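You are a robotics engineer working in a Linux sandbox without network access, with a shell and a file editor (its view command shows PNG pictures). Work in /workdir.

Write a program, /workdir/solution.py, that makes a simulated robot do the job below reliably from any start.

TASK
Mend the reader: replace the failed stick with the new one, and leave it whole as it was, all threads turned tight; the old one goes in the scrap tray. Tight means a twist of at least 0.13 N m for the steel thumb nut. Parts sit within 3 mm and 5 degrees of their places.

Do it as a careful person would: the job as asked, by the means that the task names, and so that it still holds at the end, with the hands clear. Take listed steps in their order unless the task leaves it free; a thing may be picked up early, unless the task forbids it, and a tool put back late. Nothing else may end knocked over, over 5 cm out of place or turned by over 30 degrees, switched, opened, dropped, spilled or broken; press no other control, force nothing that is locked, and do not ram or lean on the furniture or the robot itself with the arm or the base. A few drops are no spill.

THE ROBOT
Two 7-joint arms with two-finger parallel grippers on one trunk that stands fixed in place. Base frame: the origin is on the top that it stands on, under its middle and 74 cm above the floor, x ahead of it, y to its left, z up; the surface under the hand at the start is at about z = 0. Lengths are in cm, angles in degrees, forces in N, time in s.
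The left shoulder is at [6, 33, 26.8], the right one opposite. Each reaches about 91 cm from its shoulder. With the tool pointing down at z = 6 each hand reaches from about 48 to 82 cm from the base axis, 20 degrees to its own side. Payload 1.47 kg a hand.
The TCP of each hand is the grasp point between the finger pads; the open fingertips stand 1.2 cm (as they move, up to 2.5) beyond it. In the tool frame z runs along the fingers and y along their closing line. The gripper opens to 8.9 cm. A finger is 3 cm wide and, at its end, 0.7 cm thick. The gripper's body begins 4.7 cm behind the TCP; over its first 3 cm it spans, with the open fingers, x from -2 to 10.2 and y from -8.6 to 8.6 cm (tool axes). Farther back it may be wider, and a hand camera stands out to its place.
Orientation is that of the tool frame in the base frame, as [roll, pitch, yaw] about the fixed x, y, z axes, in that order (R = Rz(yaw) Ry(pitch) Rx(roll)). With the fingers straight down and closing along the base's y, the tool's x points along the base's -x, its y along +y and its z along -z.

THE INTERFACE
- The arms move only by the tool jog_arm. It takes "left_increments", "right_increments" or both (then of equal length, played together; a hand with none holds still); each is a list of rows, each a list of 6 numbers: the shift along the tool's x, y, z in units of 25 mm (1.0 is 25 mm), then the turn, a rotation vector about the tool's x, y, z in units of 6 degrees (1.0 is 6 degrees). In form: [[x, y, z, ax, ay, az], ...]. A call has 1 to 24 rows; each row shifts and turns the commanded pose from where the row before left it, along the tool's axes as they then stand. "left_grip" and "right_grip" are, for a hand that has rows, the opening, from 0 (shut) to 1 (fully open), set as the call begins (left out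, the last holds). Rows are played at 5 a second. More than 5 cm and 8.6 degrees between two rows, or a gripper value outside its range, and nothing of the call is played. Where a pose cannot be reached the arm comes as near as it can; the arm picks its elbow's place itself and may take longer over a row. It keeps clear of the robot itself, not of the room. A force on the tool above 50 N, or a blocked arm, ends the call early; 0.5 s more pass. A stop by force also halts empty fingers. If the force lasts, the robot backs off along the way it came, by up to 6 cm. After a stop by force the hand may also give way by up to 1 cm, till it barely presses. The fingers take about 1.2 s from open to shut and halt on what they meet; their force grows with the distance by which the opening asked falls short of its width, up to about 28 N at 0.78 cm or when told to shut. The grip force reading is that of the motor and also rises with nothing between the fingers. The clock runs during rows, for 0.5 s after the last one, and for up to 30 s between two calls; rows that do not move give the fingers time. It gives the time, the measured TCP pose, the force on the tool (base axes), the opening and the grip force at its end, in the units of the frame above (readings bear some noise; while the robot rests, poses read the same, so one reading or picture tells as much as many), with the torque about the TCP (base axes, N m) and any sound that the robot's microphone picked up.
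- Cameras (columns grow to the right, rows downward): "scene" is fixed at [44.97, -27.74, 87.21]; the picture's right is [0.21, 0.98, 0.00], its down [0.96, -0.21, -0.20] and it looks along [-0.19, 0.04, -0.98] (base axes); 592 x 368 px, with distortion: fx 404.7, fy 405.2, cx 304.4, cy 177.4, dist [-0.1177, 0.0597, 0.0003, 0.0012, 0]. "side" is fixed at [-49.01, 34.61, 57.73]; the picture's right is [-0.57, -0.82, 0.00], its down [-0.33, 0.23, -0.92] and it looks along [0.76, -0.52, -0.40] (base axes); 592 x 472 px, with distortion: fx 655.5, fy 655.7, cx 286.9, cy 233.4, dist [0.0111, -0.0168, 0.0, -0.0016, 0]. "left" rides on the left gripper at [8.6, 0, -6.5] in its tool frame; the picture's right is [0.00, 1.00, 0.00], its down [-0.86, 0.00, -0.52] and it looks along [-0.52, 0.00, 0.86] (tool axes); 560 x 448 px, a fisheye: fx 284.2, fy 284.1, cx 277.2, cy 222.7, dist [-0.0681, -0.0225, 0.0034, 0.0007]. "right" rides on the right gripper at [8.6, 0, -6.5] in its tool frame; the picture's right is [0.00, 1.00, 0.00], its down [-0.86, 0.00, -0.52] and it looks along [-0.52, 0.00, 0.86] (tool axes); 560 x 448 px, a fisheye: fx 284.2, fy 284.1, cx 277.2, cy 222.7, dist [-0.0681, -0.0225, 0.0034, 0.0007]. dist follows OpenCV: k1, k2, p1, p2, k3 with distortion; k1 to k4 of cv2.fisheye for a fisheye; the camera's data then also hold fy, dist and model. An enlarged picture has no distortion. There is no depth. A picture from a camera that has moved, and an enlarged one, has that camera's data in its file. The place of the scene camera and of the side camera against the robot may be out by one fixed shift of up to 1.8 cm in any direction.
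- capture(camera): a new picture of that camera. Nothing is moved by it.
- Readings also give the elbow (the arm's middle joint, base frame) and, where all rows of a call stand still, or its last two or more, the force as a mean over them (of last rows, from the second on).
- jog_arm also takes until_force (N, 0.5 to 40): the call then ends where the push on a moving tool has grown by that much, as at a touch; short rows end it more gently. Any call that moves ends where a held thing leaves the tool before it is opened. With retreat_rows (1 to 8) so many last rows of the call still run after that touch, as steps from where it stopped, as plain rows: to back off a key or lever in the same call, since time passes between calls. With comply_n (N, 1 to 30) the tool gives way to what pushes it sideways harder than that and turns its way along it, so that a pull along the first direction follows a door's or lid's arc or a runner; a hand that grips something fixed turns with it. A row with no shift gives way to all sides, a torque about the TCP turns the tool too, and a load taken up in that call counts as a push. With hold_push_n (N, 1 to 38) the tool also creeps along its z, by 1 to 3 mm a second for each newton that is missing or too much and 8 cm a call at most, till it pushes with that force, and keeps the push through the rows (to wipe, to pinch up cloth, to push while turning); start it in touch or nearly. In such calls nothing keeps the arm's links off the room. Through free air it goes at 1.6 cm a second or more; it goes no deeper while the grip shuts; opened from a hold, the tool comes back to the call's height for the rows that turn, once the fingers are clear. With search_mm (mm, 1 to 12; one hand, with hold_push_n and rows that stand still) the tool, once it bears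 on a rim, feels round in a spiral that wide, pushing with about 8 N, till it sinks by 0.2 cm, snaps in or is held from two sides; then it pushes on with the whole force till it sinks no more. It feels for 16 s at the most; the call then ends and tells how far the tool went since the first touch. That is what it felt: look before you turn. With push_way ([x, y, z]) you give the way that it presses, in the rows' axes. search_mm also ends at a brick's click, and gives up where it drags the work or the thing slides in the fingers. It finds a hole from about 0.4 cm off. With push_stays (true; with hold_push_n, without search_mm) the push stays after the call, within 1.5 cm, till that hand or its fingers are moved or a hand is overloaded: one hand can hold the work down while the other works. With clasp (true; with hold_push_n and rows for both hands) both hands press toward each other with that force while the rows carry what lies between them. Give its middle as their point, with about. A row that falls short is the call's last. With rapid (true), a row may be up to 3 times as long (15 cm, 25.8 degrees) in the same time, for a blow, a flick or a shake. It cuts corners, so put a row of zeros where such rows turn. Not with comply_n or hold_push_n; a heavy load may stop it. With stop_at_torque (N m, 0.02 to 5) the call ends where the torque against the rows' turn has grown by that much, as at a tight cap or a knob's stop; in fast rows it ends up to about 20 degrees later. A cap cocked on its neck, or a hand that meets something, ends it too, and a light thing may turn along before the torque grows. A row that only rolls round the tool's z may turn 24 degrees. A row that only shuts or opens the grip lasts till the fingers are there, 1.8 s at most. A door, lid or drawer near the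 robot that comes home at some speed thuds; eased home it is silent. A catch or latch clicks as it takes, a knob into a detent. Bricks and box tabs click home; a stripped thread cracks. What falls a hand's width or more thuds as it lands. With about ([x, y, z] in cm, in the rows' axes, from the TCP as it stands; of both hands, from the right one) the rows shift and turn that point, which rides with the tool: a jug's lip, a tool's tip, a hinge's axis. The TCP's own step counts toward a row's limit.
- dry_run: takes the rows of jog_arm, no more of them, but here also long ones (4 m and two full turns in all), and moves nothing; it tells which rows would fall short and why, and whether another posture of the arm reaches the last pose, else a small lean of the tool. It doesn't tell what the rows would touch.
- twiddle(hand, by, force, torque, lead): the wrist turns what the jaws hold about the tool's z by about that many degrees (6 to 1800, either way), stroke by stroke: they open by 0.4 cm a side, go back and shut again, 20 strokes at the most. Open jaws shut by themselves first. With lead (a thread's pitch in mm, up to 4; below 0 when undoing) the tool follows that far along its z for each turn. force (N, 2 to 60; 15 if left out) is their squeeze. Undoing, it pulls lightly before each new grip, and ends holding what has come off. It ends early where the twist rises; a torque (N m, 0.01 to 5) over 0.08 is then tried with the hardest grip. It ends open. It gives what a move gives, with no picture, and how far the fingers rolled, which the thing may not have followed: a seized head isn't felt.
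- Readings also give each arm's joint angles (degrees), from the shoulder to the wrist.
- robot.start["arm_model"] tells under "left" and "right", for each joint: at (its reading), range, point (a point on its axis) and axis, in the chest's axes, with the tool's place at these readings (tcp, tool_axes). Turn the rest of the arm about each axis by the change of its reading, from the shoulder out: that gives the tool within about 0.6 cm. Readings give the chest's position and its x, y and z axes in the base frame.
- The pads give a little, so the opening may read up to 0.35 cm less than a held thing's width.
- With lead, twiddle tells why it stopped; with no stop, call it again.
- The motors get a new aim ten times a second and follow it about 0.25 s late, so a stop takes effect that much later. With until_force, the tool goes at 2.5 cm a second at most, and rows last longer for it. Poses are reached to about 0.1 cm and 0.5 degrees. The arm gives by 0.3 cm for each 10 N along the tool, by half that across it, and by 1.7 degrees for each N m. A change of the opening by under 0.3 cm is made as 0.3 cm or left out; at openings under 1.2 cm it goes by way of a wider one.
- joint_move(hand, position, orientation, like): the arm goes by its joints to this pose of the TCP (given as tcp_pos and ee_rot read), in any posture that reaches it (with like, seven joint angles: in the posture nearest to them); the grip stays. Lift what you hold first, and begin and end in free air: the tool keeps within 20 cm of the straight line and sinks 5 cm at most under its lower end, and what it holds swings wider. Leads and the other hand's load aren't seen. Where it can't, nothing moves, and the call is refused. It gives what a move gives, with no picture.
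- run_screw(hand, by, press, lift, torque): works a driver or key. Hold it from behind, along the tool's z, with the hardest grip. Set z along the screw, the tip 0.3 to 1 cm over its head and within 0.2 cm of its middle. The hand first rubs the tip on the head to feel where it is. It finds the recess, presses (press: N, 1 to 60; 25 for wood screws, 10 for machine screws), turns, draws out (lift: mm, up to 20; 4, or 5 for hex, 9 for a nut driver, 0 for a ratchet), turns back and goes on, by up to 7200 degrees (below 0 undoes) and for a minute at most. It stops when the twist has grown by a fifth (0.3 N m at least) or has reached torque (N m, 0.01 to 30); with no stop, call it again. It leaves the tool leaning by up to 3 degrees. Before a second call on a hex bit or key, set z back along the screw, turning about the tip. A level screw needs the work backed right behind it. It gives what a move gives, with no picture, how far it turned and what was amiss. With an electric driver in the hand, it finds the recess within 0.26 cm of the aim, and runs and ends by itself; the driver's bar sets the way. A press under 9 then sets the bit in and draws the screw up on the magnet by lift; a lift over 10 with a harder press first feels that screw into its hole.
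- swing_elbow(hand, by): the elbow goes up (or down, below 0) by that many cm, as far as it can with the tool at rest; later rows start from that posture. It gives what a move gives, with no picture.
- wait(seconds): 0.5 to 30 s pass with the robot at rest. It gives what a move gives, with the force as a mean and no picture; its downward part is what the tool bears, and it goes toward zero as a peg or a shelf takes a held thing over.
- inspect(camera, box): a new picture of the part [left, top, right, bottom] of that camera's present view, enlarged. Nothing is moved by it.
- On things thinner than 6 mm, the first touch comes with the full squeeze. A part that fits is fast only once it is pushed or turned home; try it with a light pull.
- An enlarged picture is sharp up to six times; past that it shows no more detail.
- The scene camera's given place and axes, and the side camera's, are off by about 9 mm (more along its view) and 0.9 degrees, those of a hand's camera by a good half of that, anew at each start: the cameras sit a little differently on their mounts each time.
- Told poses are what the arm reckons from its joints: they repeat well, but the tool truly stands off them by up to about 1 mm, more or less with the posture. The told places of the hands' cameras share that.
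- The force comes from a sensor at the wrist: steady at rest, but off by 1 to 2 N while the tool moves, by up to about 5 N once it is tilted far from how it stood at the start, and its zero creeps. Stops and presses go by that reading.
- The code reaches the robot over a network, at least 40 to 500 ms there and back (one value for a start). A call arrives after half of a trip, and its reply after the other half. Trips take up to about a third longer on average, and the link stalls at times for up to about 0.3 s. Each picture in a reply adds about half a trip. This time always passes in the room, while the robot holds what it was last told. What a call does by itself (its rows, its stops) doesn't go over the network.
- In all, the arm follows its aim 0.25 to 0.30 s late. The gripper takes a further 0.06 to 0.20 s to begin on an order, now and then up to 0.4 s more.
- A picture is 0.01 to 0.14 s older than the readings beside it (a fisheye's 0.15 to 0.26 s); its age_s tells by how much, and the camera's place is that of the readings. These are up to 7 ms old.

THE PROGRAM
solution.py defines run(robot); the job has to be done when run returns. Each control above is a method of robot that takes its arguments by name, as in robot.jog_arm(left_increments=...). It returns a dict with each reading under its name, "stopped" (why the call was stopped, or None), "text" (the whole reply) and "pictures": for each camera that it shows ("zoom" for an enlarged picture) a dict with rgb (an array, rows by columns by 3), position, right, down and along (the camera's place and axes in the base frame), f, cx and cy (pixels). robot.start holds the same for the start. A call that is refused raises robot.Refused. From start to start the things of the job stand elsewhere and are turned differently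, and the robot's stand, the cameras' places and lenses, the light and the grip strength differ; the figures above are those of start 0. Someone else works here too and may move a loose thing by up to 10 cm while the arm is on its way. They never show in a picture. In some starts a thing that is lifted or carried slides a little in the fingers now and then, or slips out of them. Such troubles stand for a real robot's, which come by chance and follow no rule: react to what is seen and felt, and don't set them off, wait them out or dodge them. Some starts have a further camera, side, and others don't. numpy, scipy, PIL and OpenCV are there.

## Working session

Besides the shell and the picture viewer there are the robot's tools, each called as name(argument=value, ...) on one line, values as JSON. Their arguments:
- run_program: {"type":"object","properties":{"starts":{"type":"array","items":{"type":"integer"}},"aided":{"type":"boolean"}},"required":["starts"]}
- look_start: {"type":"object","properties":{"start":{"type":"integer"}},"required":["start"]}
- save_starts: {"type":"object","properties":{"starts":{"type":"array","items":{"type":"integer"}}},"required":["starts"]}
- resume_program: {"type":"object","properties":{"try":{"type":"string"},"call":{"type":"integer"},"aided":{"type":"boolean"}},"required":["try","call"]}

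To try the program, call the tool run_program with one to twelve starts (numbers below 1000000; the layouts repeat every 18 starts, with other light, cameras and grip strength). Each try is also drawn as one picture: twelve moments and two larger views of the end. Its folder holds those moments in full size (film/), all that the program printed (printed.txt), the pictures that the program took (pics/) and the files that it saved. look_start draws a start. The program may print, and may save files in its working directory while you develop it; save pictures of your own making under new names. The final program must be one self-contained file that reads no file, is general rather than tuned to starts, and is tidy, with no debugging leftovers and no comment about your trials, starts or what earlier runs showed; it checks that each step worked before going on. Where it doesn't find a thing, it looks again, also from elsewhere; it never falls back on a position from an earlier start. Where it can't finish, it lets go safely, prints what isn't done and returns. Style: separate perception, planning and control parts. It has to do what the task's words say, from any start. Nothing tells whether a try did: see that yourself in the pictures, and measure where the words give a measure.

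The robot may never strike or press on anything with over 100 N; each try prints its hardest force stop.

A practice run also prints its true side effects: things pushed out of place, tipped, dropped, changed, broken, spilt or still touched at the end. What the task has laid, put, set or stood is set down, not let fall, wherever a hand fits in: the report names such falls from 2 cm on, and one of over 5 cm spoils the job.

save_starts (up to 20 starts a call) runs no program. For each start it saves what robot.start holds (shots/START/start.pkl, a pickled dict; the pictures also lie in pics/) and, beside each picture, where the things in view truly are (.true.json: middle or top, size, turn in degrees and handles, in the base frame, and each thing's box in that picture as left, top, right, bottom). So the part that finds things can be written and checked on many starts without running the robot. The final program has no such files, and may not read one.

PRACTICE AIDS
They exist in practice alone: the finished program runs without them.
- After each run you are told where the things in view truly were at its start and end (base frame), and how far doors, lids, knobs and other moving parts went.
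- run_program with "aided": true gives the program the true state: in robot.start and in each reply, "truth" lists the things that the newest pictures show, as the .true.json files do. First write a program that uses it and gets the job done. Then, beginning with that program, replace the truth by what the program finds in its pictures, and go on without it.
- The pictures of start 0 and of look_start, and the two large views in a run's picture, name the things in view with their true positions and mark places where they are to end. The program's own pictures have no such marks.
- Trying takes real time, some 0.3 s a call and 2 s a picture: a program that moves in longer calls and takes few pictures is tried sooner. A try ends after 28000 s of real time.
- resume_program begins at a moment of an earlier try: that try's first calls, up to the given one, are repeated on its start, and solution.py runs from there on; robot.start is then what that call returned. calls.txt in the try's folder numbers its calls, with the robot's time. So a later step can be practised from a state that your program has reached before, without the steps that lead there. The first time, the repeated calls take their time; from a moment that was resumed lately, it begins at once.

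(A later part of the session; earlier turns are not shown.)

```bash
cd /workdir && ls -la . src dev && wc -l src/*.py
```

```text
.:
total 40
drwxr-xr-x  8 agent agent 4096 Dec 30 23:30 .
drwxr-xr-x 22 root  root  4096 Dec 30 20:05 ..
drwxr-xr-x  3 agent agent 4096 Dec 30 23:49 dev
drwxr-xr-x  2 agent agent 4096 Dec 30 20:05 pics
drwxr-xr-x 25 agent agent 4096 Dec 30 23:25 runs
drwxr-xr-x 20 agent agent 4096 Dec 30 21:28 shots
-rw-r--r--  1 agent agent  827 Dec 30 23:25 solution.py
drwxr-xr-x  2 agent agent 4096 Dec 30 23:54 src
drwxr-xr-x  3 agent agent 4096 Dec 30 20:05 start0

dev:
total 9044
drwxr-xr-x 3 agent agent    4096 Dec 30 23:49 .
drwxr-xr-x 8 agent agent    4096 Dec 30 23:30 ..
drwxr-xr-x 2 agent agent    4096 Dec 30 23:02 __pycache__
-rw-r--r-- 1 agent agent    7133 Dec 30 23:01 lib.py
-rw-r--r-- 1 agent agent 2994314 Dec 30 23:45 m.png
-rw-r--r-- 1 agent agent    1915 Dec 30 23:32 m1.py
-rw-r--r-- 1 agent agent    4784 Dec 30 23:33 m2.pkl
-rw-r--r-- 1 agent agent    3691 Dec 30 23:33 m2.py
-rw-r--r-- 1 agent agent    3867 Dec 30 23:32 measure.py
-rw-r--r-- 1 agent agent     728 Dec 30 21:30 mont.py
-rw-r--r-- 1 agent agent     278 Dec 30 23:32 mount_r1.pkl
-rw-r--r-- 1 agent agent    1563 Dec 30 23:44 offline.py
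-rw-r--r-- 1 agent agent    1259 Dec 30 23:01 prof.py
-rw-r--r-- 1 agent agent 3046696 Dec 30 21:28 scenes0.png
-rw-r--r-- 1 agent agent 3130999 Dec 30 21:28 scenes1.png
-rw-r--r-- 1 agent agent    3520 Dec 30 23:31 shapes0.py
-rw-r--r-- 1 agent agent    1210 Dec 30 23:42 t_body.py
-rw-r--r-- 1 agent agent    1029 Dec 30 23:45 t_floor.py
-rw-r--r-- 1 agent agent    2368 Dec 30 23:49 t_plan.py
-rw-r--r-- 1 agent agent     601 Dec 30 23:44 t_search.py
-rw-r--r-- 1 agent agent     302 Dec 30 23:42 truth.py

src:
total 132
drwxr-xr-x 2 agent agent  4096 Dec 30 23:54 .
drwxr-xr-x 8 agent agent  4096 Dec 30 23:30 ..
-rw-r--r-- 1 agent agent  4894 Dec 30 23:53 00_head.py
-rw-r--r-- 1 agent agent 10494 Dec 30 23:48 10_parts.py
-rw-r--r-- 1 agent agent 11734 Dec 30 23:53 20_vision.py
-rw-r--r-- 1 agent agent  6742 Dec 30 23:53 25_search.py
-rw-r--r-- 1 agent agent  4671 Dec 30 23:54 27_world.py
-rw-r--r-- 1 agent agent  5458 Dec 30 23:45 30_arms.py
-rw-r--r-- 1 agent agent 13177 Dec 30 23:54 33_planner.py
-rw-r--r-- 1 agent agent  5450 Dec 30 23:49 36_grasps.py
-rw-r--r-- 1 agent agent  6964 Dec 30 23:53 40_arm.py
-rw-r--r-- 1 agent agent  6634 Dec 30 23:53 43_scout.py
-rw-r--r-- 1 agent agent  7805 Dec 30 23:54 46_handler.py
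-rw-r--r-- 1 agent agent 17607 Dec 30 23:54 50_job.py
   167 src/00_head.py
   226 src/10_parts.py
   244 src/20_vision.py
   140 src/25_search.py
   107 src/27_world.py
    98 src/30_arms.py
   233 src/33_planner.py
   100 src/36_grasps.py
   164 src/40_arm.py
   130 src/43_scout.py
   168 src/46_handler.py
   401 src/50_job.py
  2178 total
```

```bash
cd /workdir && cat src/00_head.py src/10_parts.py src/20_vision.py
```

```text
"""Mends the M.2 stick reader: takes it apart, swaps the stick and builds it up again.

Lengths are in cm, angles in degrees, forces in N.  Poses are 4 x 4 matrices in the
robot's base frame.  The file has five parts: geometry, part models, perception,
planning and control; the job itself is at the end.
"""
import collections
import copy
import itertools

import cv2
import numpy as np
from scipy.spatial.transform import Rotation

HANDS = ("left", "right")


class Failure(Exception):
    """A step did not work."""


class Dropped(Failure):
    """A part has left the fingers."""


def other_hand(hand):
    return HANDS[hand == "left"]


# ======================================================================================
# Geometry
# ======================================================================================

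def shift(x=0.0, y=0.0, z=0.0):
    pose = np.eye(4)
    pose[:3, 3] = x, y, z
    return pose


def turn(x=0.0, y=0.0, z=0.0):
    """The pose of a rotation vector given in degrees."""
    pose = np.eye(4)
    pose[:3, :3] = Rotation.from_rotvec(np.radians([x, y, z])).as_matrix()
    return pose


def flat(x, y, z, yaw):
    return shift(x, y, z) @ turn(z=yaw)


def nudge(pose, step):
    """The pose moved by [x, y, z, ax, ay, az] along and about its own axes."""
    return pose @ shift(*step[:3]) @ turn(*step[3:])


def inverse(pose):
    back = np.eye(4)
    back[:3, :3] = pose[:3, :3].T
    back[:3, 3] = -pose[:3, :3].T @ pose[:3, 3]
    return back


def between(start, end):
    """The step that nudges one pose into another."""
    change = inverse(start) @ end
    return np.r_[change[:3, 3], np.degrees(Rotation.from_matrix(change[:3, :3]).as_rotvec())]


def apart(first, second):
    """Distance and angle between two poses."""
    step = between(first, second)
    return np.linalg.norm(step[:3]), np.linalg.norm(step[3:])


def carry(pose, points):
    return np.asarray(points, float) @ pose[:3, :3].T + pose[:3, 3]


def place_of(pose):
    return pose[:3, 3].copy()


def yaw_of(pose):
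    return np.degrees(np.arctan2(pose[1, 0], pose[0, 0]))


def lean_of(pose):
    """Angle between the pose's z and the vertical."""
    return np.degrees(np.arccos(np.clip(pose[2, 2], -1, 1)))


def raised(pose, height):
    return shift(z=height) @ pose


def wrap(angle):
    return (angle + 180) % 360 - 180


def unit(vectors):
    return vectors / np.maximum(np.linalg.norm(vectors, axis=-1, keepdims=True), 1e-9)


def pointing_down(azimuth, tilt=0.0):
    """A tool with its camera toward the azimuth; tilt > 0 leans the wrist to that side."""
    return turn(z=azimuth) @ turn(y=tilt) @ turn(x=180)


def rectangle(x0, x1, half):
    return np.array([[x0, -half], [x1, -half], [x1, half], [x0, half]], float)


def polygon(x, y, radius, sides=16, phase=0.0):
    angles = np.radians(phase) + np.arange(sides) * 2 * np.pi / sides
    return np.c_[x + radius * np.cos(angles), y + radius * np.sin(angles)]


class Solid:
    """A convex body, as the half spaces normal . point <= offset."""

    def __init__(self, normals, offsets):
        self.normals, self.offsets = normals, offsets

    @classmethod
    def prism(cls, outline, bottom, top):
        sides = np.roll(outline, -1, 0) - outline
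        normals = unit(np.c_[sides[:, 1], -sides[:, 0], np.zeros(len(sides))])
        offsets = (normals[:, :2] * outline).sum(1)
        return cls(np.vstack([normals, [0, 0, 1], [0, 0, -1]]), np.r_[offsets, top, -bottom])

    @classmethod
    def box(cls, x, y, z):
        return cls(np.vstack([np.eye(3), -np.eye(3)]),
                   np.array([x[1], y[1], z[1], -x[0], -y[0], -z[0]], float))

    def moved(self, pose):
        normals = self.normals @ pose[:3, :3].T
        return Solid(normals, self.offsets + normals @ pose[:3, 3])

    def grown(self, margin):
        return Solid(self.normals, self.offsets + margin)

    def distance(self, points):
        """A lower bound of each point's distance; below 0 inside."""
        return (points @ self.normals.T - self.offsets).max(-1)

    def hides(self, points, eye):
        """Whether the body lies between each point and the eye."""
        near = points @ self.normals.T - self.offsets + 0.004
        far = self.normals @ eye - self.offsets + 0.004
        slope = far - near
        crossing = -near / np.where(np.abs(slope) < 1e-9, 1e-9, slope)
        enters = np.where(slope < 0, crossing, 0).max(1)
        leaves = np.where(slope >= 0, crossing, 1).min(1)
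        return np.maximum(enters, 0) < np.minimum(leaves, 1)




class Ball:
    def __init__(self, middle, radius):
        self.middle, self.radius = middle, radius

    def hides(self, points, eye):
        """Whether the ball lies on the line from each point to the eye."""
        toward = self.middle - eye
        return unit(points - eye) @ toward > np.sqrt(max(toward @ toward - self.radius ** 2, 0))
# ======================================================================================
# Part models.  Each part's frame lies under its middle, x along it; the reader's x
# points to the socket.
# ======================================================================================

STUD_X, STUD_TOP, PLATE_TOP = 8.0, 3.9, 1.2
NUTS = ("first nut", "second nut")
SEATS = {"old stick": shift(0.6, 0, 1.4), "new stick": shift(0.6, 0, 1.4), "plug": shift(-4.2, 0, 1.62),
         "heat sink": shift(z=2.2), "hood": shift(z=2.6),
         "first nut": shift(-STUD_X, 0, 2.9), "second nut": shift(STUD_X, 0, 2.9)}
THREAD_LENGTH = 0.5     # a nut that has run off its thread rests this much above its seat
STICK_TRAVEL = 0.57     # a stick lifts out this far behind its seat
NUT_HEIGHT, STICK_HEIGHT, PIN_LENGTH, TRAY_FLOOR = 1.1, 0.8, 0.8, 0.4


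class Shape:
    """What the cameras can see of a part: edges, round rods, solids and coloured spots.

    face: the height of the face by which it is best known from above.
    repeat: the turn after which it looks the same, 0 for a round part.
    """

    def __init__(self, face, repeat, spacing=0.2):
        self.face, self.repeat, self.spacing = face, repeat, spacing
        self.points, self.tangents, self.weights = np.zeros((0, 3)), np.zeros((0, 3)), np.zeros(0)
        self.rods, self.blocks, self.solids, self.spots = [], [], [], {}

    @property
    def radius(self):
        return np.linalg.norm(self.points[:, :2], axis=1).max()

    def _add(self, points, tangents, weight):
        self.points = np.vstack([self.points, points])
        self.tangents = np.vstack([self.tangents, tangents])
        self.weights = np.r_[self.weights, np.full(len(points), weight)]

    def line(self, start, end, weight=1.0, trim=0.1):
        start, end = np.array(start, float), np.array(end, float)
        length, way = np.linalg.norm(end - start), unit(end - start)
        count = max(2, round((length - 2 * trim) / self.spacing))
        steps = trim + (np.arange(count) + 0.5) / count * (length - 2 * trim)
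        self._add(start + steps[:, None] * way, np.tile(way, (count, 1)), weight)

    def loop(self, outline, z, weight=1.0, trim=0.1, sides=None):
        for side in range(len(outline)) if sides is None else sides:
            self.line([*outline[side], z], [*outline[(side + 1) % len(outline)], z], weight, trim)

    def circle(self, x, y, z, radius, weight=1.0):
        ring = polygon(0, 0, 1, max(16, round(2 * np.pi * radius / self.spacing)), 4)
        self._add(np.c_[[x, y] + radius * ring, np.full(len(ring), z)],
                  np.c_[-ring[:, 1], ring[:, 0], np.zeros(len(ring))], weight)

    def rod(self, x, y, radius, bottom, top, weight=1.0):
        self.rods.append((np.array([x, y]), radius, bottom, top, weight))
        self.block(polygon(x, y, radius - 0.005), bottom, top)

    def block(self, outline, bottom, top):
        self.blocks.append((outline, bottom, top))
        self.solids.append(Solid.prism(outline, bottom, top))

    def slab(self, outline, bottom, top, trim=0.1):
        self.loop(outline, top, trim=trim)
        self.block(outline, bottom, top)

    def paint(self, colour, xs, ys, z):
        spots = np.array(list(itertools.product(xs, ys, [z])), float)
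        self.spots[colour] = np.vstack([self.spots.get(colour, np.zeros((0, 3))), spots])

    def corners(self):
        return np.vstack([np.c_[outline, np.full(len(outline), z)]
                          for outline, bottom, top in self.blocks for z in (bottom, top)])

    def edges_for(self, eye):
        """All edge points with their tangents and weights; a rod's sides depend on the eye."""
        points, tangents, weights = [self.points], [self.tangents], [self.weights]
        for middle, radius, bottom, top, weight in self.rods:
            toward = eye[:2] - middle
            if weight and np.linalg.norm(toward) > 4 * radius:
                heights = np.linspace(bottom + 0.1, top - 0.1, 8)
                for side in (-1, 1):
                    angle = np.arctan2(toward[1], toward[0]) + side * np.arccos(radius / np.linalg.norm(toward))
                    foot = middle + radius * np.array([np.cos(angle), np.sin(angle)])
                    points.append(np.c_[np.tile(foot, (8, 1)), heights])
                    tangents.append(np.tile([0.0, 0.0, 1.0], (8, 1)))
                    weights.append(np.full(8, weight))
        return np.vstack(points), np.vstack(tangents), np.concatenate(weights)

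    def add(self, other, pose):
        """Takes in another shape that stands upright and unturned at this pose."""
        offset = place_of(pose)
        self.points = np.vstack([self.points, other.points + offset])
        self.tangents = np.vstack([self.tangents, other.tangents])
        self.weights = np.r_[self.weights, other.weights]
        self.rods += [(middle + offset[:2], radius, bottom + offset[2], top + offset[2], weight)
                      for middle, radius, bottom, top, weight in other.rods]
        for outline, bottom, top in other.blocks:
            self.block(outline + offset[:2], bottom + offset[2], top + offset[2])
        for colour, spots in other.spots.items():
            self.spots[colour] = np.vstack([self.spots.get(colour, np.zeros((0, 3))), spots + offset])
        if other.radius > self.radius / 2 and other.face + offset[2] > self.face:
            self.face, self.repeat = other.face + offset[2], min(self.repeat, other.repeat)


def base_shape():
    shape = Shape(PLATE_TOP, 360)
    shape.slab(rectangle(-9.4, 9.4, 3.3), 0, PLATE_TOP - 0.01)
    shape.loop(rectangle(-3.4, 6.6, 2.4), PLATE_TOP)
    shape.slab(rectangle(4.0, 4.8, 1.3), PLATE_TOP, 1.92)
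    shape.paint("blue", np.linspace(-2.5, 6, 6), (-1.9, 1.9), PLATE_TOP)
    for x in (-STUD_X, STUD_X):
        shape.slab(polygon(x, 0, 0.6, 6, 30), PLATE_TOP, 2.2, trim=0.05)
        shape.rod(x, 0, 0.25, 2.2, STUD_TOP - 0.15)
        shape.block(polygon(x, 0, 0.17), STUD_TOP - 0.15, STUD_TOP)
    return shape


def sink_shape():
    shape = Shape(0.4, 180)
    shape.slab(rectangle(-9, 9, 2.2), 0, 0.4, trim=0.25)
    shape.loop(rectangle(-9, 9, 2.2), 0, 0.3, trim=0.25)
    shape.loop(rectangle(-3.1, 3.1, 2.15), 1.7, 0.5, sides=(0, 2))
    shape.block(rectangle(-3.1, 3.1, 2.15), 0.4, 1.7)
    for side in (-1, 1):
        shape.circle(side * STUD_X, 0, 0.4, 0.295)
        shape.circle(side * 4.2, 0, 0.4, 0.85)
    shape.paint("grey", (-7, -6, 6, 7), (-1.5, 1.5), 0.4)
    return shape


def hood_shape():
    shape = Shape(2.4, 180)
    shape.slab(rectangle(-5.55, 5.55, 2.4), 0, 2.4, trim=0.2)
    shape.loop(rectangle(-2, 2, 2), 2.4)
    shape.slab(rectangle(-9, 9, 1.4), 0, 0.3, trim=0.2)
    shape.loop(rectangle(-9, 9, 1.4), 0, 0.3, trim=0.2)
    for side in (-1, 1):
        shape.circle(side * STUD_X, 0, 0.3, 0.295)
    shape.paint("blue", (-4.8, -3.8, -2.8, 2.8, 3.8, 4.8), (-1.6, 0, 1.6), 2.4)
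    shape.paint("dark", (-1.3, 0, 1.3), (-1.3, 0, 1.3), 2.4)
    return shape


def nut_shape():
    shape = Shape(NUT_HEIGHT, 0, spacing=0.1)
    shape.circle(0, 0, NUT_HEIGHT, 1.02, 0.5)
    shape.circle(0, 0, NUT_HEIGHT, 0.28)
    shape.block(polygon(0, 0, 1.0), 0, NUT_HEIGHT)
    shape.paint("grey", (-0.5, 0.5), (-0.5, 0.5), NUT_HEIGHT)
    return shape


def plug_shape():
    shape = Shape(1.25, 0, spacing=0.1)
    shape.circle(0, 0, 1.21, 0.735, 0.5)
    shape.circle(0, 0, 0, 0.75, 0.5)
    shape.rod(0, 0, 0.75, 0, 1.2)
    shape.block(polygon(0, 0, 0.22), -PIN_LENGTH, 0)
    shape.paint("yellow", (-0.3, 0, 0.3), (-0.3, 0, 0.3), 1.25)
    return shape


def stick_shape(label):
    shape = Shape(STICK_HEIGHT, 360, spacing=0.15)
    shape.slab(rectangle(-3.37, 3.4, 1.1), 0, STICK_HEIGHT - 0.01)
    shape.loop(rectangle(-3.0, 3.0, 0.95), STICK_HEIGHT - 0.01)
    shape.loop(rectangle(-4.38, -3.37, 1.1), 0.22, sides=(0, 2, 3))
    shape.block(rectangle(-4.38, -3.37, 1.1), 0.1, 0.22)
    shape.block(rectangle(3.4, 3.82, 0.95), 0.1, 0.22)
    shape.paint(label, (-2.75, 2.75), (-0.6, 0, 0.6), STICK_HEIGHT)
    shape.paint("green", (-4.2, -3.9), (-0.7, 0, 0.7), 0.22)
    return shape


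def tray_shape():
    shape = Shape(2.2, 180, spacing=0.3)
    shape.loop(rectangle(-6.5, 6.5, 3.75), 2.2, trim=1.0)
    shape.block(rectangle(-6.3, 6.3, 3.55), 0, TRAY_FLOOR)
    for side in (-1, 1):
        shape.block(rectangle(-6.4, 6.4, 0.15) + [0, side * 3.5], 0, 2.1)
        shape.block(rectangle(-0.15, 0.15, 3.6) + [side * 6.25, 0], 0, 2.1)
    shape.paint("red", np.linspace(-5.5, 5.5, 6), (-2.8, 2.8), 2.2)
    shape.paint("red", (-5.5, 5.5), (-1, 1), 2.2)
    return shape


SHAPES = {"reader": base_shape(), "heat sink": sink_shape(), "hood": hood_shape(), "plug": plug_shape(),
          "first nut": nut_shape(), "second nut": nut_shape(), "tray": tray_shape(),
          "old stick": stick_shape("red"), "new stick": stick_shape("green")}


def finger_reach(opening):
    """How far the fingertips stand beyond the TCP."""
    return np.sqrt(5.5 ** 2 - (opening / 2 - 0.9) ** 2) - 3.0


def hand_boxes(opening):
    """The hand as boxes (x, y, z) in the tool frame: four for the fingers, then the rest."""
    tip, half = finger_reach(opening), opening / 2
    knuckle = 5.3 + 0.38 * opening
    boxes = []
    for side in (-1, 1):
        boxes.append(((-1.6, 1.6), sorted((side * half, side * (half + 0.75))), (tip - 4.7, tip)))
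        boxes.append(((-0.9, 0.9), sorted((side * half, side * (half + 1.6))), (tip - 4.7, tip - 1.15)))
    return boxes + [((-1.8, 1.8), (-half - 2.2, half + 2.2), (-5.0, tip - 3.8)),
                    ((-1.8, 1.8), (-knuckle, knuckle), (-8.5, -4.0)),
                    ((-2.9, 2.9), (-5.2, 5.2), (-8.5, -4.7)),
                    ((-3.8, 3.8), (-5.3, 5.3), (-18.5, -8.5)),
                    ((-5.7, -3.4), (-2.2, 2.2), (-12.7, -8.5)),
                    ((3.8, 8.0), (-0.6, 0.6), (-14.0, -8.5)),
                    ((7.4, 11.2), (-1.8, 1.8), (-10.5, -6.8)),
                    ((-3.9, 3.9), (-3.9, 3.9), (-29.5, -18.5))]


def hand_solids(tool, opening):
    return [Solid.box(*box).moved(tool) for box in hand_boxes(opening)]


def box_edges(box, spacing):
    """Points along a box's edges."""
    axes = [np.linspace(low, high, int((high - low) / spacing) + 2) for low, high in box]
    grid = np.array(list(itertools.product(*axes)))
    return grid[sum(np.isin(grid[:, k], box[k]) * 1 for k in range(3)) >= 2]


def hand_points(opening):
    return np.vstack([box_edges(box, 1.2) for box in hand_boxes(opening)])
# ======================================================================================
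# Perception
# ======================================================================================

def camera_pose(picture):
    pose = np.eye(4)
    axes = np.column_stack([picture["right"], picture["down"], picture["along"]])
    pose[:3, :3] = Rotation.from_matrix(axes).as_matrix()
    pose[:3, 3] = picture["position"]
    return pose


class View:
    """A picture, the camera that took it and the bodies that may stand in its way."""

    def __init__(self, picture, pose, screens=(), tool=None):
        self.lens = {key: value for key, value in picture.items() if key != "rgb"}
        self.rgb = np.ascontiguousarray(picture["rgb"])
        self.pose, self.screens, self.tool = pose, list(screens), tool
        self.size = np.array(self.rgb.shape[1::-1])
        self.smooth = cv2.GaussianBlur(self.rgb.astype(np.float32), (0, 0), 1.0)

    @property
    def eye(self):
        return self.pose[:3, 3]

    def project(self, points):
        return project(self.lens, self.pose, points)

    def scale(self, point):
        """Pixels for each cm at this point."""
        return self.lens["f"] / np.linalg.norm(point - self.eye)

    def sees(self, points, solids=(), border=3):
        pixels = self.project(points)
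        seen = ((pixels > border) & (pixels < self.size - 1 - border)).all(1)
        seen &= unit(points - self.eye) @ self.pose[:3, 2] > 0.45
        for solid in itertools.chain(solids, self.screens):
            seen[seen] = ~solid.hides(points[seen], self.eye)
        return seen

    def colours(self, pixels):
        """The smoothed colours at an array of pixels of shape (rows, columns, 2)."""
        return cv2.remap(self.smooth, pixels.astype(np.float32), None, cv2.INTER_LINEAR,
                         borderMode=cv2.BORDER_REPLICATE)


def project(lens, pose, points):
    local = (points - pose[:3, 3]) @ pose[:3, :3]
    xy = local[..., :2] / np.maximum(local[..., 2:], 1e-3)
    model, k = lens.get("model"), lens.get("dist")
    if model == "fisheye":
        radius = np.maximum(np.linalg.norm(xy, axis=-1, keepdims=True), 1e-9)
        angle = np.arctan(radius)
        xy = xy / radius * angle * np.polyval([k[3], k[2], k[1], k[0], 1], angle ** 2)
    elif k is not None:
        x, y = xy[..., 0], xy[..., 1]
        square = np.minimum(x * x + y * y, 4.0)
        gain = np.polyval([k[4], k[1], k[0], 1], square)
        xy = np.stack([x * gain + 2 * k[2] * x * y + k[3] * (square + 2 * x * x),
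                       y * gain + k[2] * (square + 2 * y * y) + 2 * k[3] * x * y], -1)
    return xy * [lens["f"], lens.get("fy", lens["f"])] + [lens["cx"], lens["cy"]]


class Camera:
    """Takes whole or enlarged pictures with one of the robot's cameras."""

    def __init__(self, robot, name):
        picture = robot.start["pictures"][name]
        self.robot, self.name = robot, name
        self.first = View(picture, camera_pose(picture))

    def view(self, pose, screens, points=None, tool=None):
        """A view from this pose, enlarged to the points if there are any."""
        if points is None:
            return View(self.robot.capture(camera=self.name)["pictures"][self.name], pose, screens, tool)
        size = self.first.size
        pixels = np.clip(project(self.first.lens, pose, points), 0, size)
        low, high = pixels.min(0), pixels.max(0)
        half = np.minimum(max((high - low)[0] / 2, (high - low)[1] / 1.6, 45) * np.array([1, 0.8]), size / 2 - 1)
        middle = np.clip((low + high) / 2, half, size - half)
        box = [int(value) for value in (*(middle - half), *(middle + half))]
        return View(self.robot.inspect(camera=self.name, box=box)["pictures"]["zoom"], pose, screens, tool)


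class Outline:
    """The edge points of a shape that one view shows, and the picture's contrast across them."""

    PITCH = 0.5     # pixels between the samples across an edge

    def __init__(self, view, shape, pose, reach, others=()):
        points, tangents, weights = shape.edges_for(carry(inverse(pose), view.eye))
        world = carry(pose, points)
        solids = [solid.moved(pose) for solid in shape.solids] + list(others)
        seen = view.sees(world, solids)
        self.view, self.points, self.weights = view, points[seen], weights[seen]
        self.share = weights[seen].sum() / weights.sum()
        self.pixels = view.project(world[seen])
        along = unit(view.project(world[seen] + 0.01 * tangents[seen] @ pose[:3, :3].T) - self.pixels)
        self.normals = np.c_[-along[:, 1], along[:, 0]]
        self.half = int(np.ceil((reach + 3) / self.PITCH))
        self.offsets = np.arange(-self.half, self.half + 1) * self.PITCH
        self.contrast = np.zeros((len(self.points), len(self.offsets)), np.float32)
        if len(self.points):
            across = self.pixels[:, None] + self.offsets[None, :, None] * self.normals[:, None]
            colours = np.mean([view.colours(across + step * along[:, None]) for step in (-2, 0, 2)], 0)
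            slope = np.gradient(colours, self.PITCH, axis=1)
            self.contrast = np.linalg.norm(slope, axis=2) / np.sqrt(3)

    def offsets_at(self, pose, camera=None):
        """How far each point lies across its edge, in pixels, for another pose or camera."""
        camera = self.view.pose if camera is None else camera
        pixels = project(self.view.lens, camera, carry(pose, self.points))
        return ((pixels - self.pixels) * self.normals).sum(1)

    def rates(self, pose):
        """The change of those offsets with each of the pose's six steps."""
        here = self.offsets_at(pose)
        return np.column_stack([(self.offsets_at(nudge(pose, 0.01 * axis)) - here) / 0.01
                                for axis in np.eye(6)])

    def ridges(self, width):
        """Near 1 on an edge of the picture, falling off within that many pixels."""
        strength = self.contrast / (self.contrast + 3.0) * self.peaks()
        span = int(2 * width / self.PITCH) + 1
        spread = np.zeros_like(strength)
        padded = np.pad(strength, ((0, 0), (span, span)))
        for k in range(-span, span + 1):
            fade = np.exp(-0.5 * (k * self.PITCH / width) ** 2)
            spread = np.maximum(spread, fade * padded[:, span + k:span + k + strength.shape[1]])
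        return spread

    def peaks(self):
        c = self.contrast
        found = np.zeros(c.shape, bool)
        found[:, 1:-1] = (c[:, 1:-1] >= c[:, :-2]) & (c[:, 1:-1] > c[:, 2:]) & (c[:, 1:-1] > 1.2)
        return found

    def nearest_edges(self, offsets, width):
        """For each point the offset of the likeliest edge near it, and that edge's strength."""
        c, rows = self.contrast, np.arange(len(self.contrast))
        merit = np.sqrt(c) * self.peaks() * np.exp(-0.5 * ((self.offsets - offsets[:, None]) / width) ** 2)
        best = np.clip(merit.argmax(1), 1, c.shape[1] - 2)
        before, peak, after = c[rows, best - 1], c[rows, best], c[rows, best + 1]
        fine = 0.5 * (before - after) / np.minimum(before - 2 * peak + after, -1e-6)
        strength = np.where(merit[rows, best] > 0.02, peak / (peak + 3.0), 0)
        return self.offsets[best] + np.clip(fine, -1, 1) * self.PITCH, strength


class Fit:
    """A shape's pose, the share of its edges that was in view and the share of those found."""

    def __init__(self, pose, seen=0.0, found=0.0):
        self.pose, self.seen, self.found = pose, seen, found


def best_on_grid(outlines, pose, spans, count):
    """The pose within the spans of its six steps that puts the most points on edges."""
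    axes = [np.linspace(-span, span, count) if span else [0.0] for span in spans]
    steps = np.array(list(itertools.product(*axes)), np.float32)
    score = np.zeros(len(steps))
    for outline in outlines:
        rates = outline.rates(pose).astype(np.float32)
        cell = np.sqrt(((rates * np.array(spans) / (count - 1)) ** 2).sum(1).mean())
        ridges = outline.ridges(max(cell, 1.0)) * outline.weights[:, None]
        index = np.rint(rates @ steps.T / outline.PITCH).astype(np.int32) + outline.half
        score += np.take_along_axis(ridges, np.clip(index, 0, 2 * outline.half), 1).sum(0)
    return nudge(pose, steps[score.argmax()])


def robust_weights(misses, strength, width):
    return strength / (1 + (misses / (0.5 * width)) ** 2) ** 2


def fit_shape(views, shape, guess, spans, slack=(0, 0, 0, 0, 0, 0), others=()):
    """Finds a shape near a guess.

    spans: how far to search along the guess's six steps (four of them at most).
    slack: how far the remaining steps are likely to be off.
    """
    def outlines_at(pose, lengths):
        reach = np.hypot(np.linalg.norm(lengths[:3]), np.radians(max(lengths[3:])) * shape.radius)
        made = [Outline(view, shape, pose, 5 + 1.3 * reach * view.scale(place_of(pose)), others)
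                for view in views]
        return [outline for outline in made if len(outline.points) >= 8]

    pose, spans = guess, np.array(spans, float)
    count = 17 if np.count_nonzero(spans) <= 3 else 11
    for lengths in (spans, spans / 3, spans / 9):
        outlines = outlines_at(pose, lengths)
        if not outlines:
            return Fit(guess)
        pose = best_on_grid(outlines, pose, lengths, count)
    outlines = outlines_at(pose, np.zeros(6))
    if not outlines:
        return Fit(guess)
    prior = 1 / np.maximum(np.maximum(spans, slack), 1e-5) ** 2
    for width in (3.0, 2.5, 2.0, 1.5, 1.5, 1.2):
        normal, pull = np.diag(prior), -prior * between(guess, pose)
        for outline in outlines:
            offsets, rates = outline.offsets_at(pose), outline.rates(pose)
            edges, strength = outline.nearest_edges(offsets, width)
            weights = 0.3 * outline.weights * robust_weights(edges - offsets, strength, width)
            normal = normal + rates.T @ (rates * weights[:, None])
            pull = pull + rates.T @ (weights * (edges - offsets))
        pose = nudge(pose, np.linalg.solve(normal, pull))
    found = total = 0.0
    for outline in outlines:
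        offsets = outline.offsets_at(pose)
        tolerance = max(1.0, 0.03 * outline.view.scale(place_of(pose)))
        edges, strength = outline.nearest_edges(offsets, tolerance)
        found += outline.weights[(np.abs(edges - offsets) < tolerance) & (strength > 0.35)].sum()
        total += outline.weights.sum()
    return Fit(pose, max(outline.share for outline in outlines), found / total)


def fit_mount(views, shape, poses, mount):
    """A hand camera's pose on its tool, from views of one shape at rest.

    poses: the shape's pose as each view alone gives it with the mount as it stands.
    """
    matches = []
    for view, pose in zip(views, poses):
        outline = Outline(view, shape, pose, 4)
        edges, strength = outline.nearest_edges(np.zeros(len(outline.points)), 1.5)
        matches.append((outline, edges, outline.weights * robust_weights(edges, strength, 1.5)))
    start = flat(*np.mean([place_of(pose)[:2] for pose in poses], 0), 0, yaw_of(poses[0]))

    def unpack(x):
        return nudge(mount, x[:6]), nudge(start, [x[6], x[7], 0, *x[8:]])

    def misses(x):
        camera, pose = unpack(x)
        return np.concatenate([np.sqrt(weights) * (outline.offsets_at(pose, outline.view.tool @ camera) - edges)
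                               for outline, edges, weights in matches])

    x = np.zeros(11)
    for _ in range(5):
        here = misses(x)
        rates = np.column_stack([(misses(x + 0.01 * axis) - here) / 0.01 for axis in np.eye(11)])
        x = x - np.linalg.solve(rates.T @ rates + np.eye(11), rates.T @ here + x)
    return (*unpack(x), np.sqrt(np.mean(misses(x) ** 2)))
```

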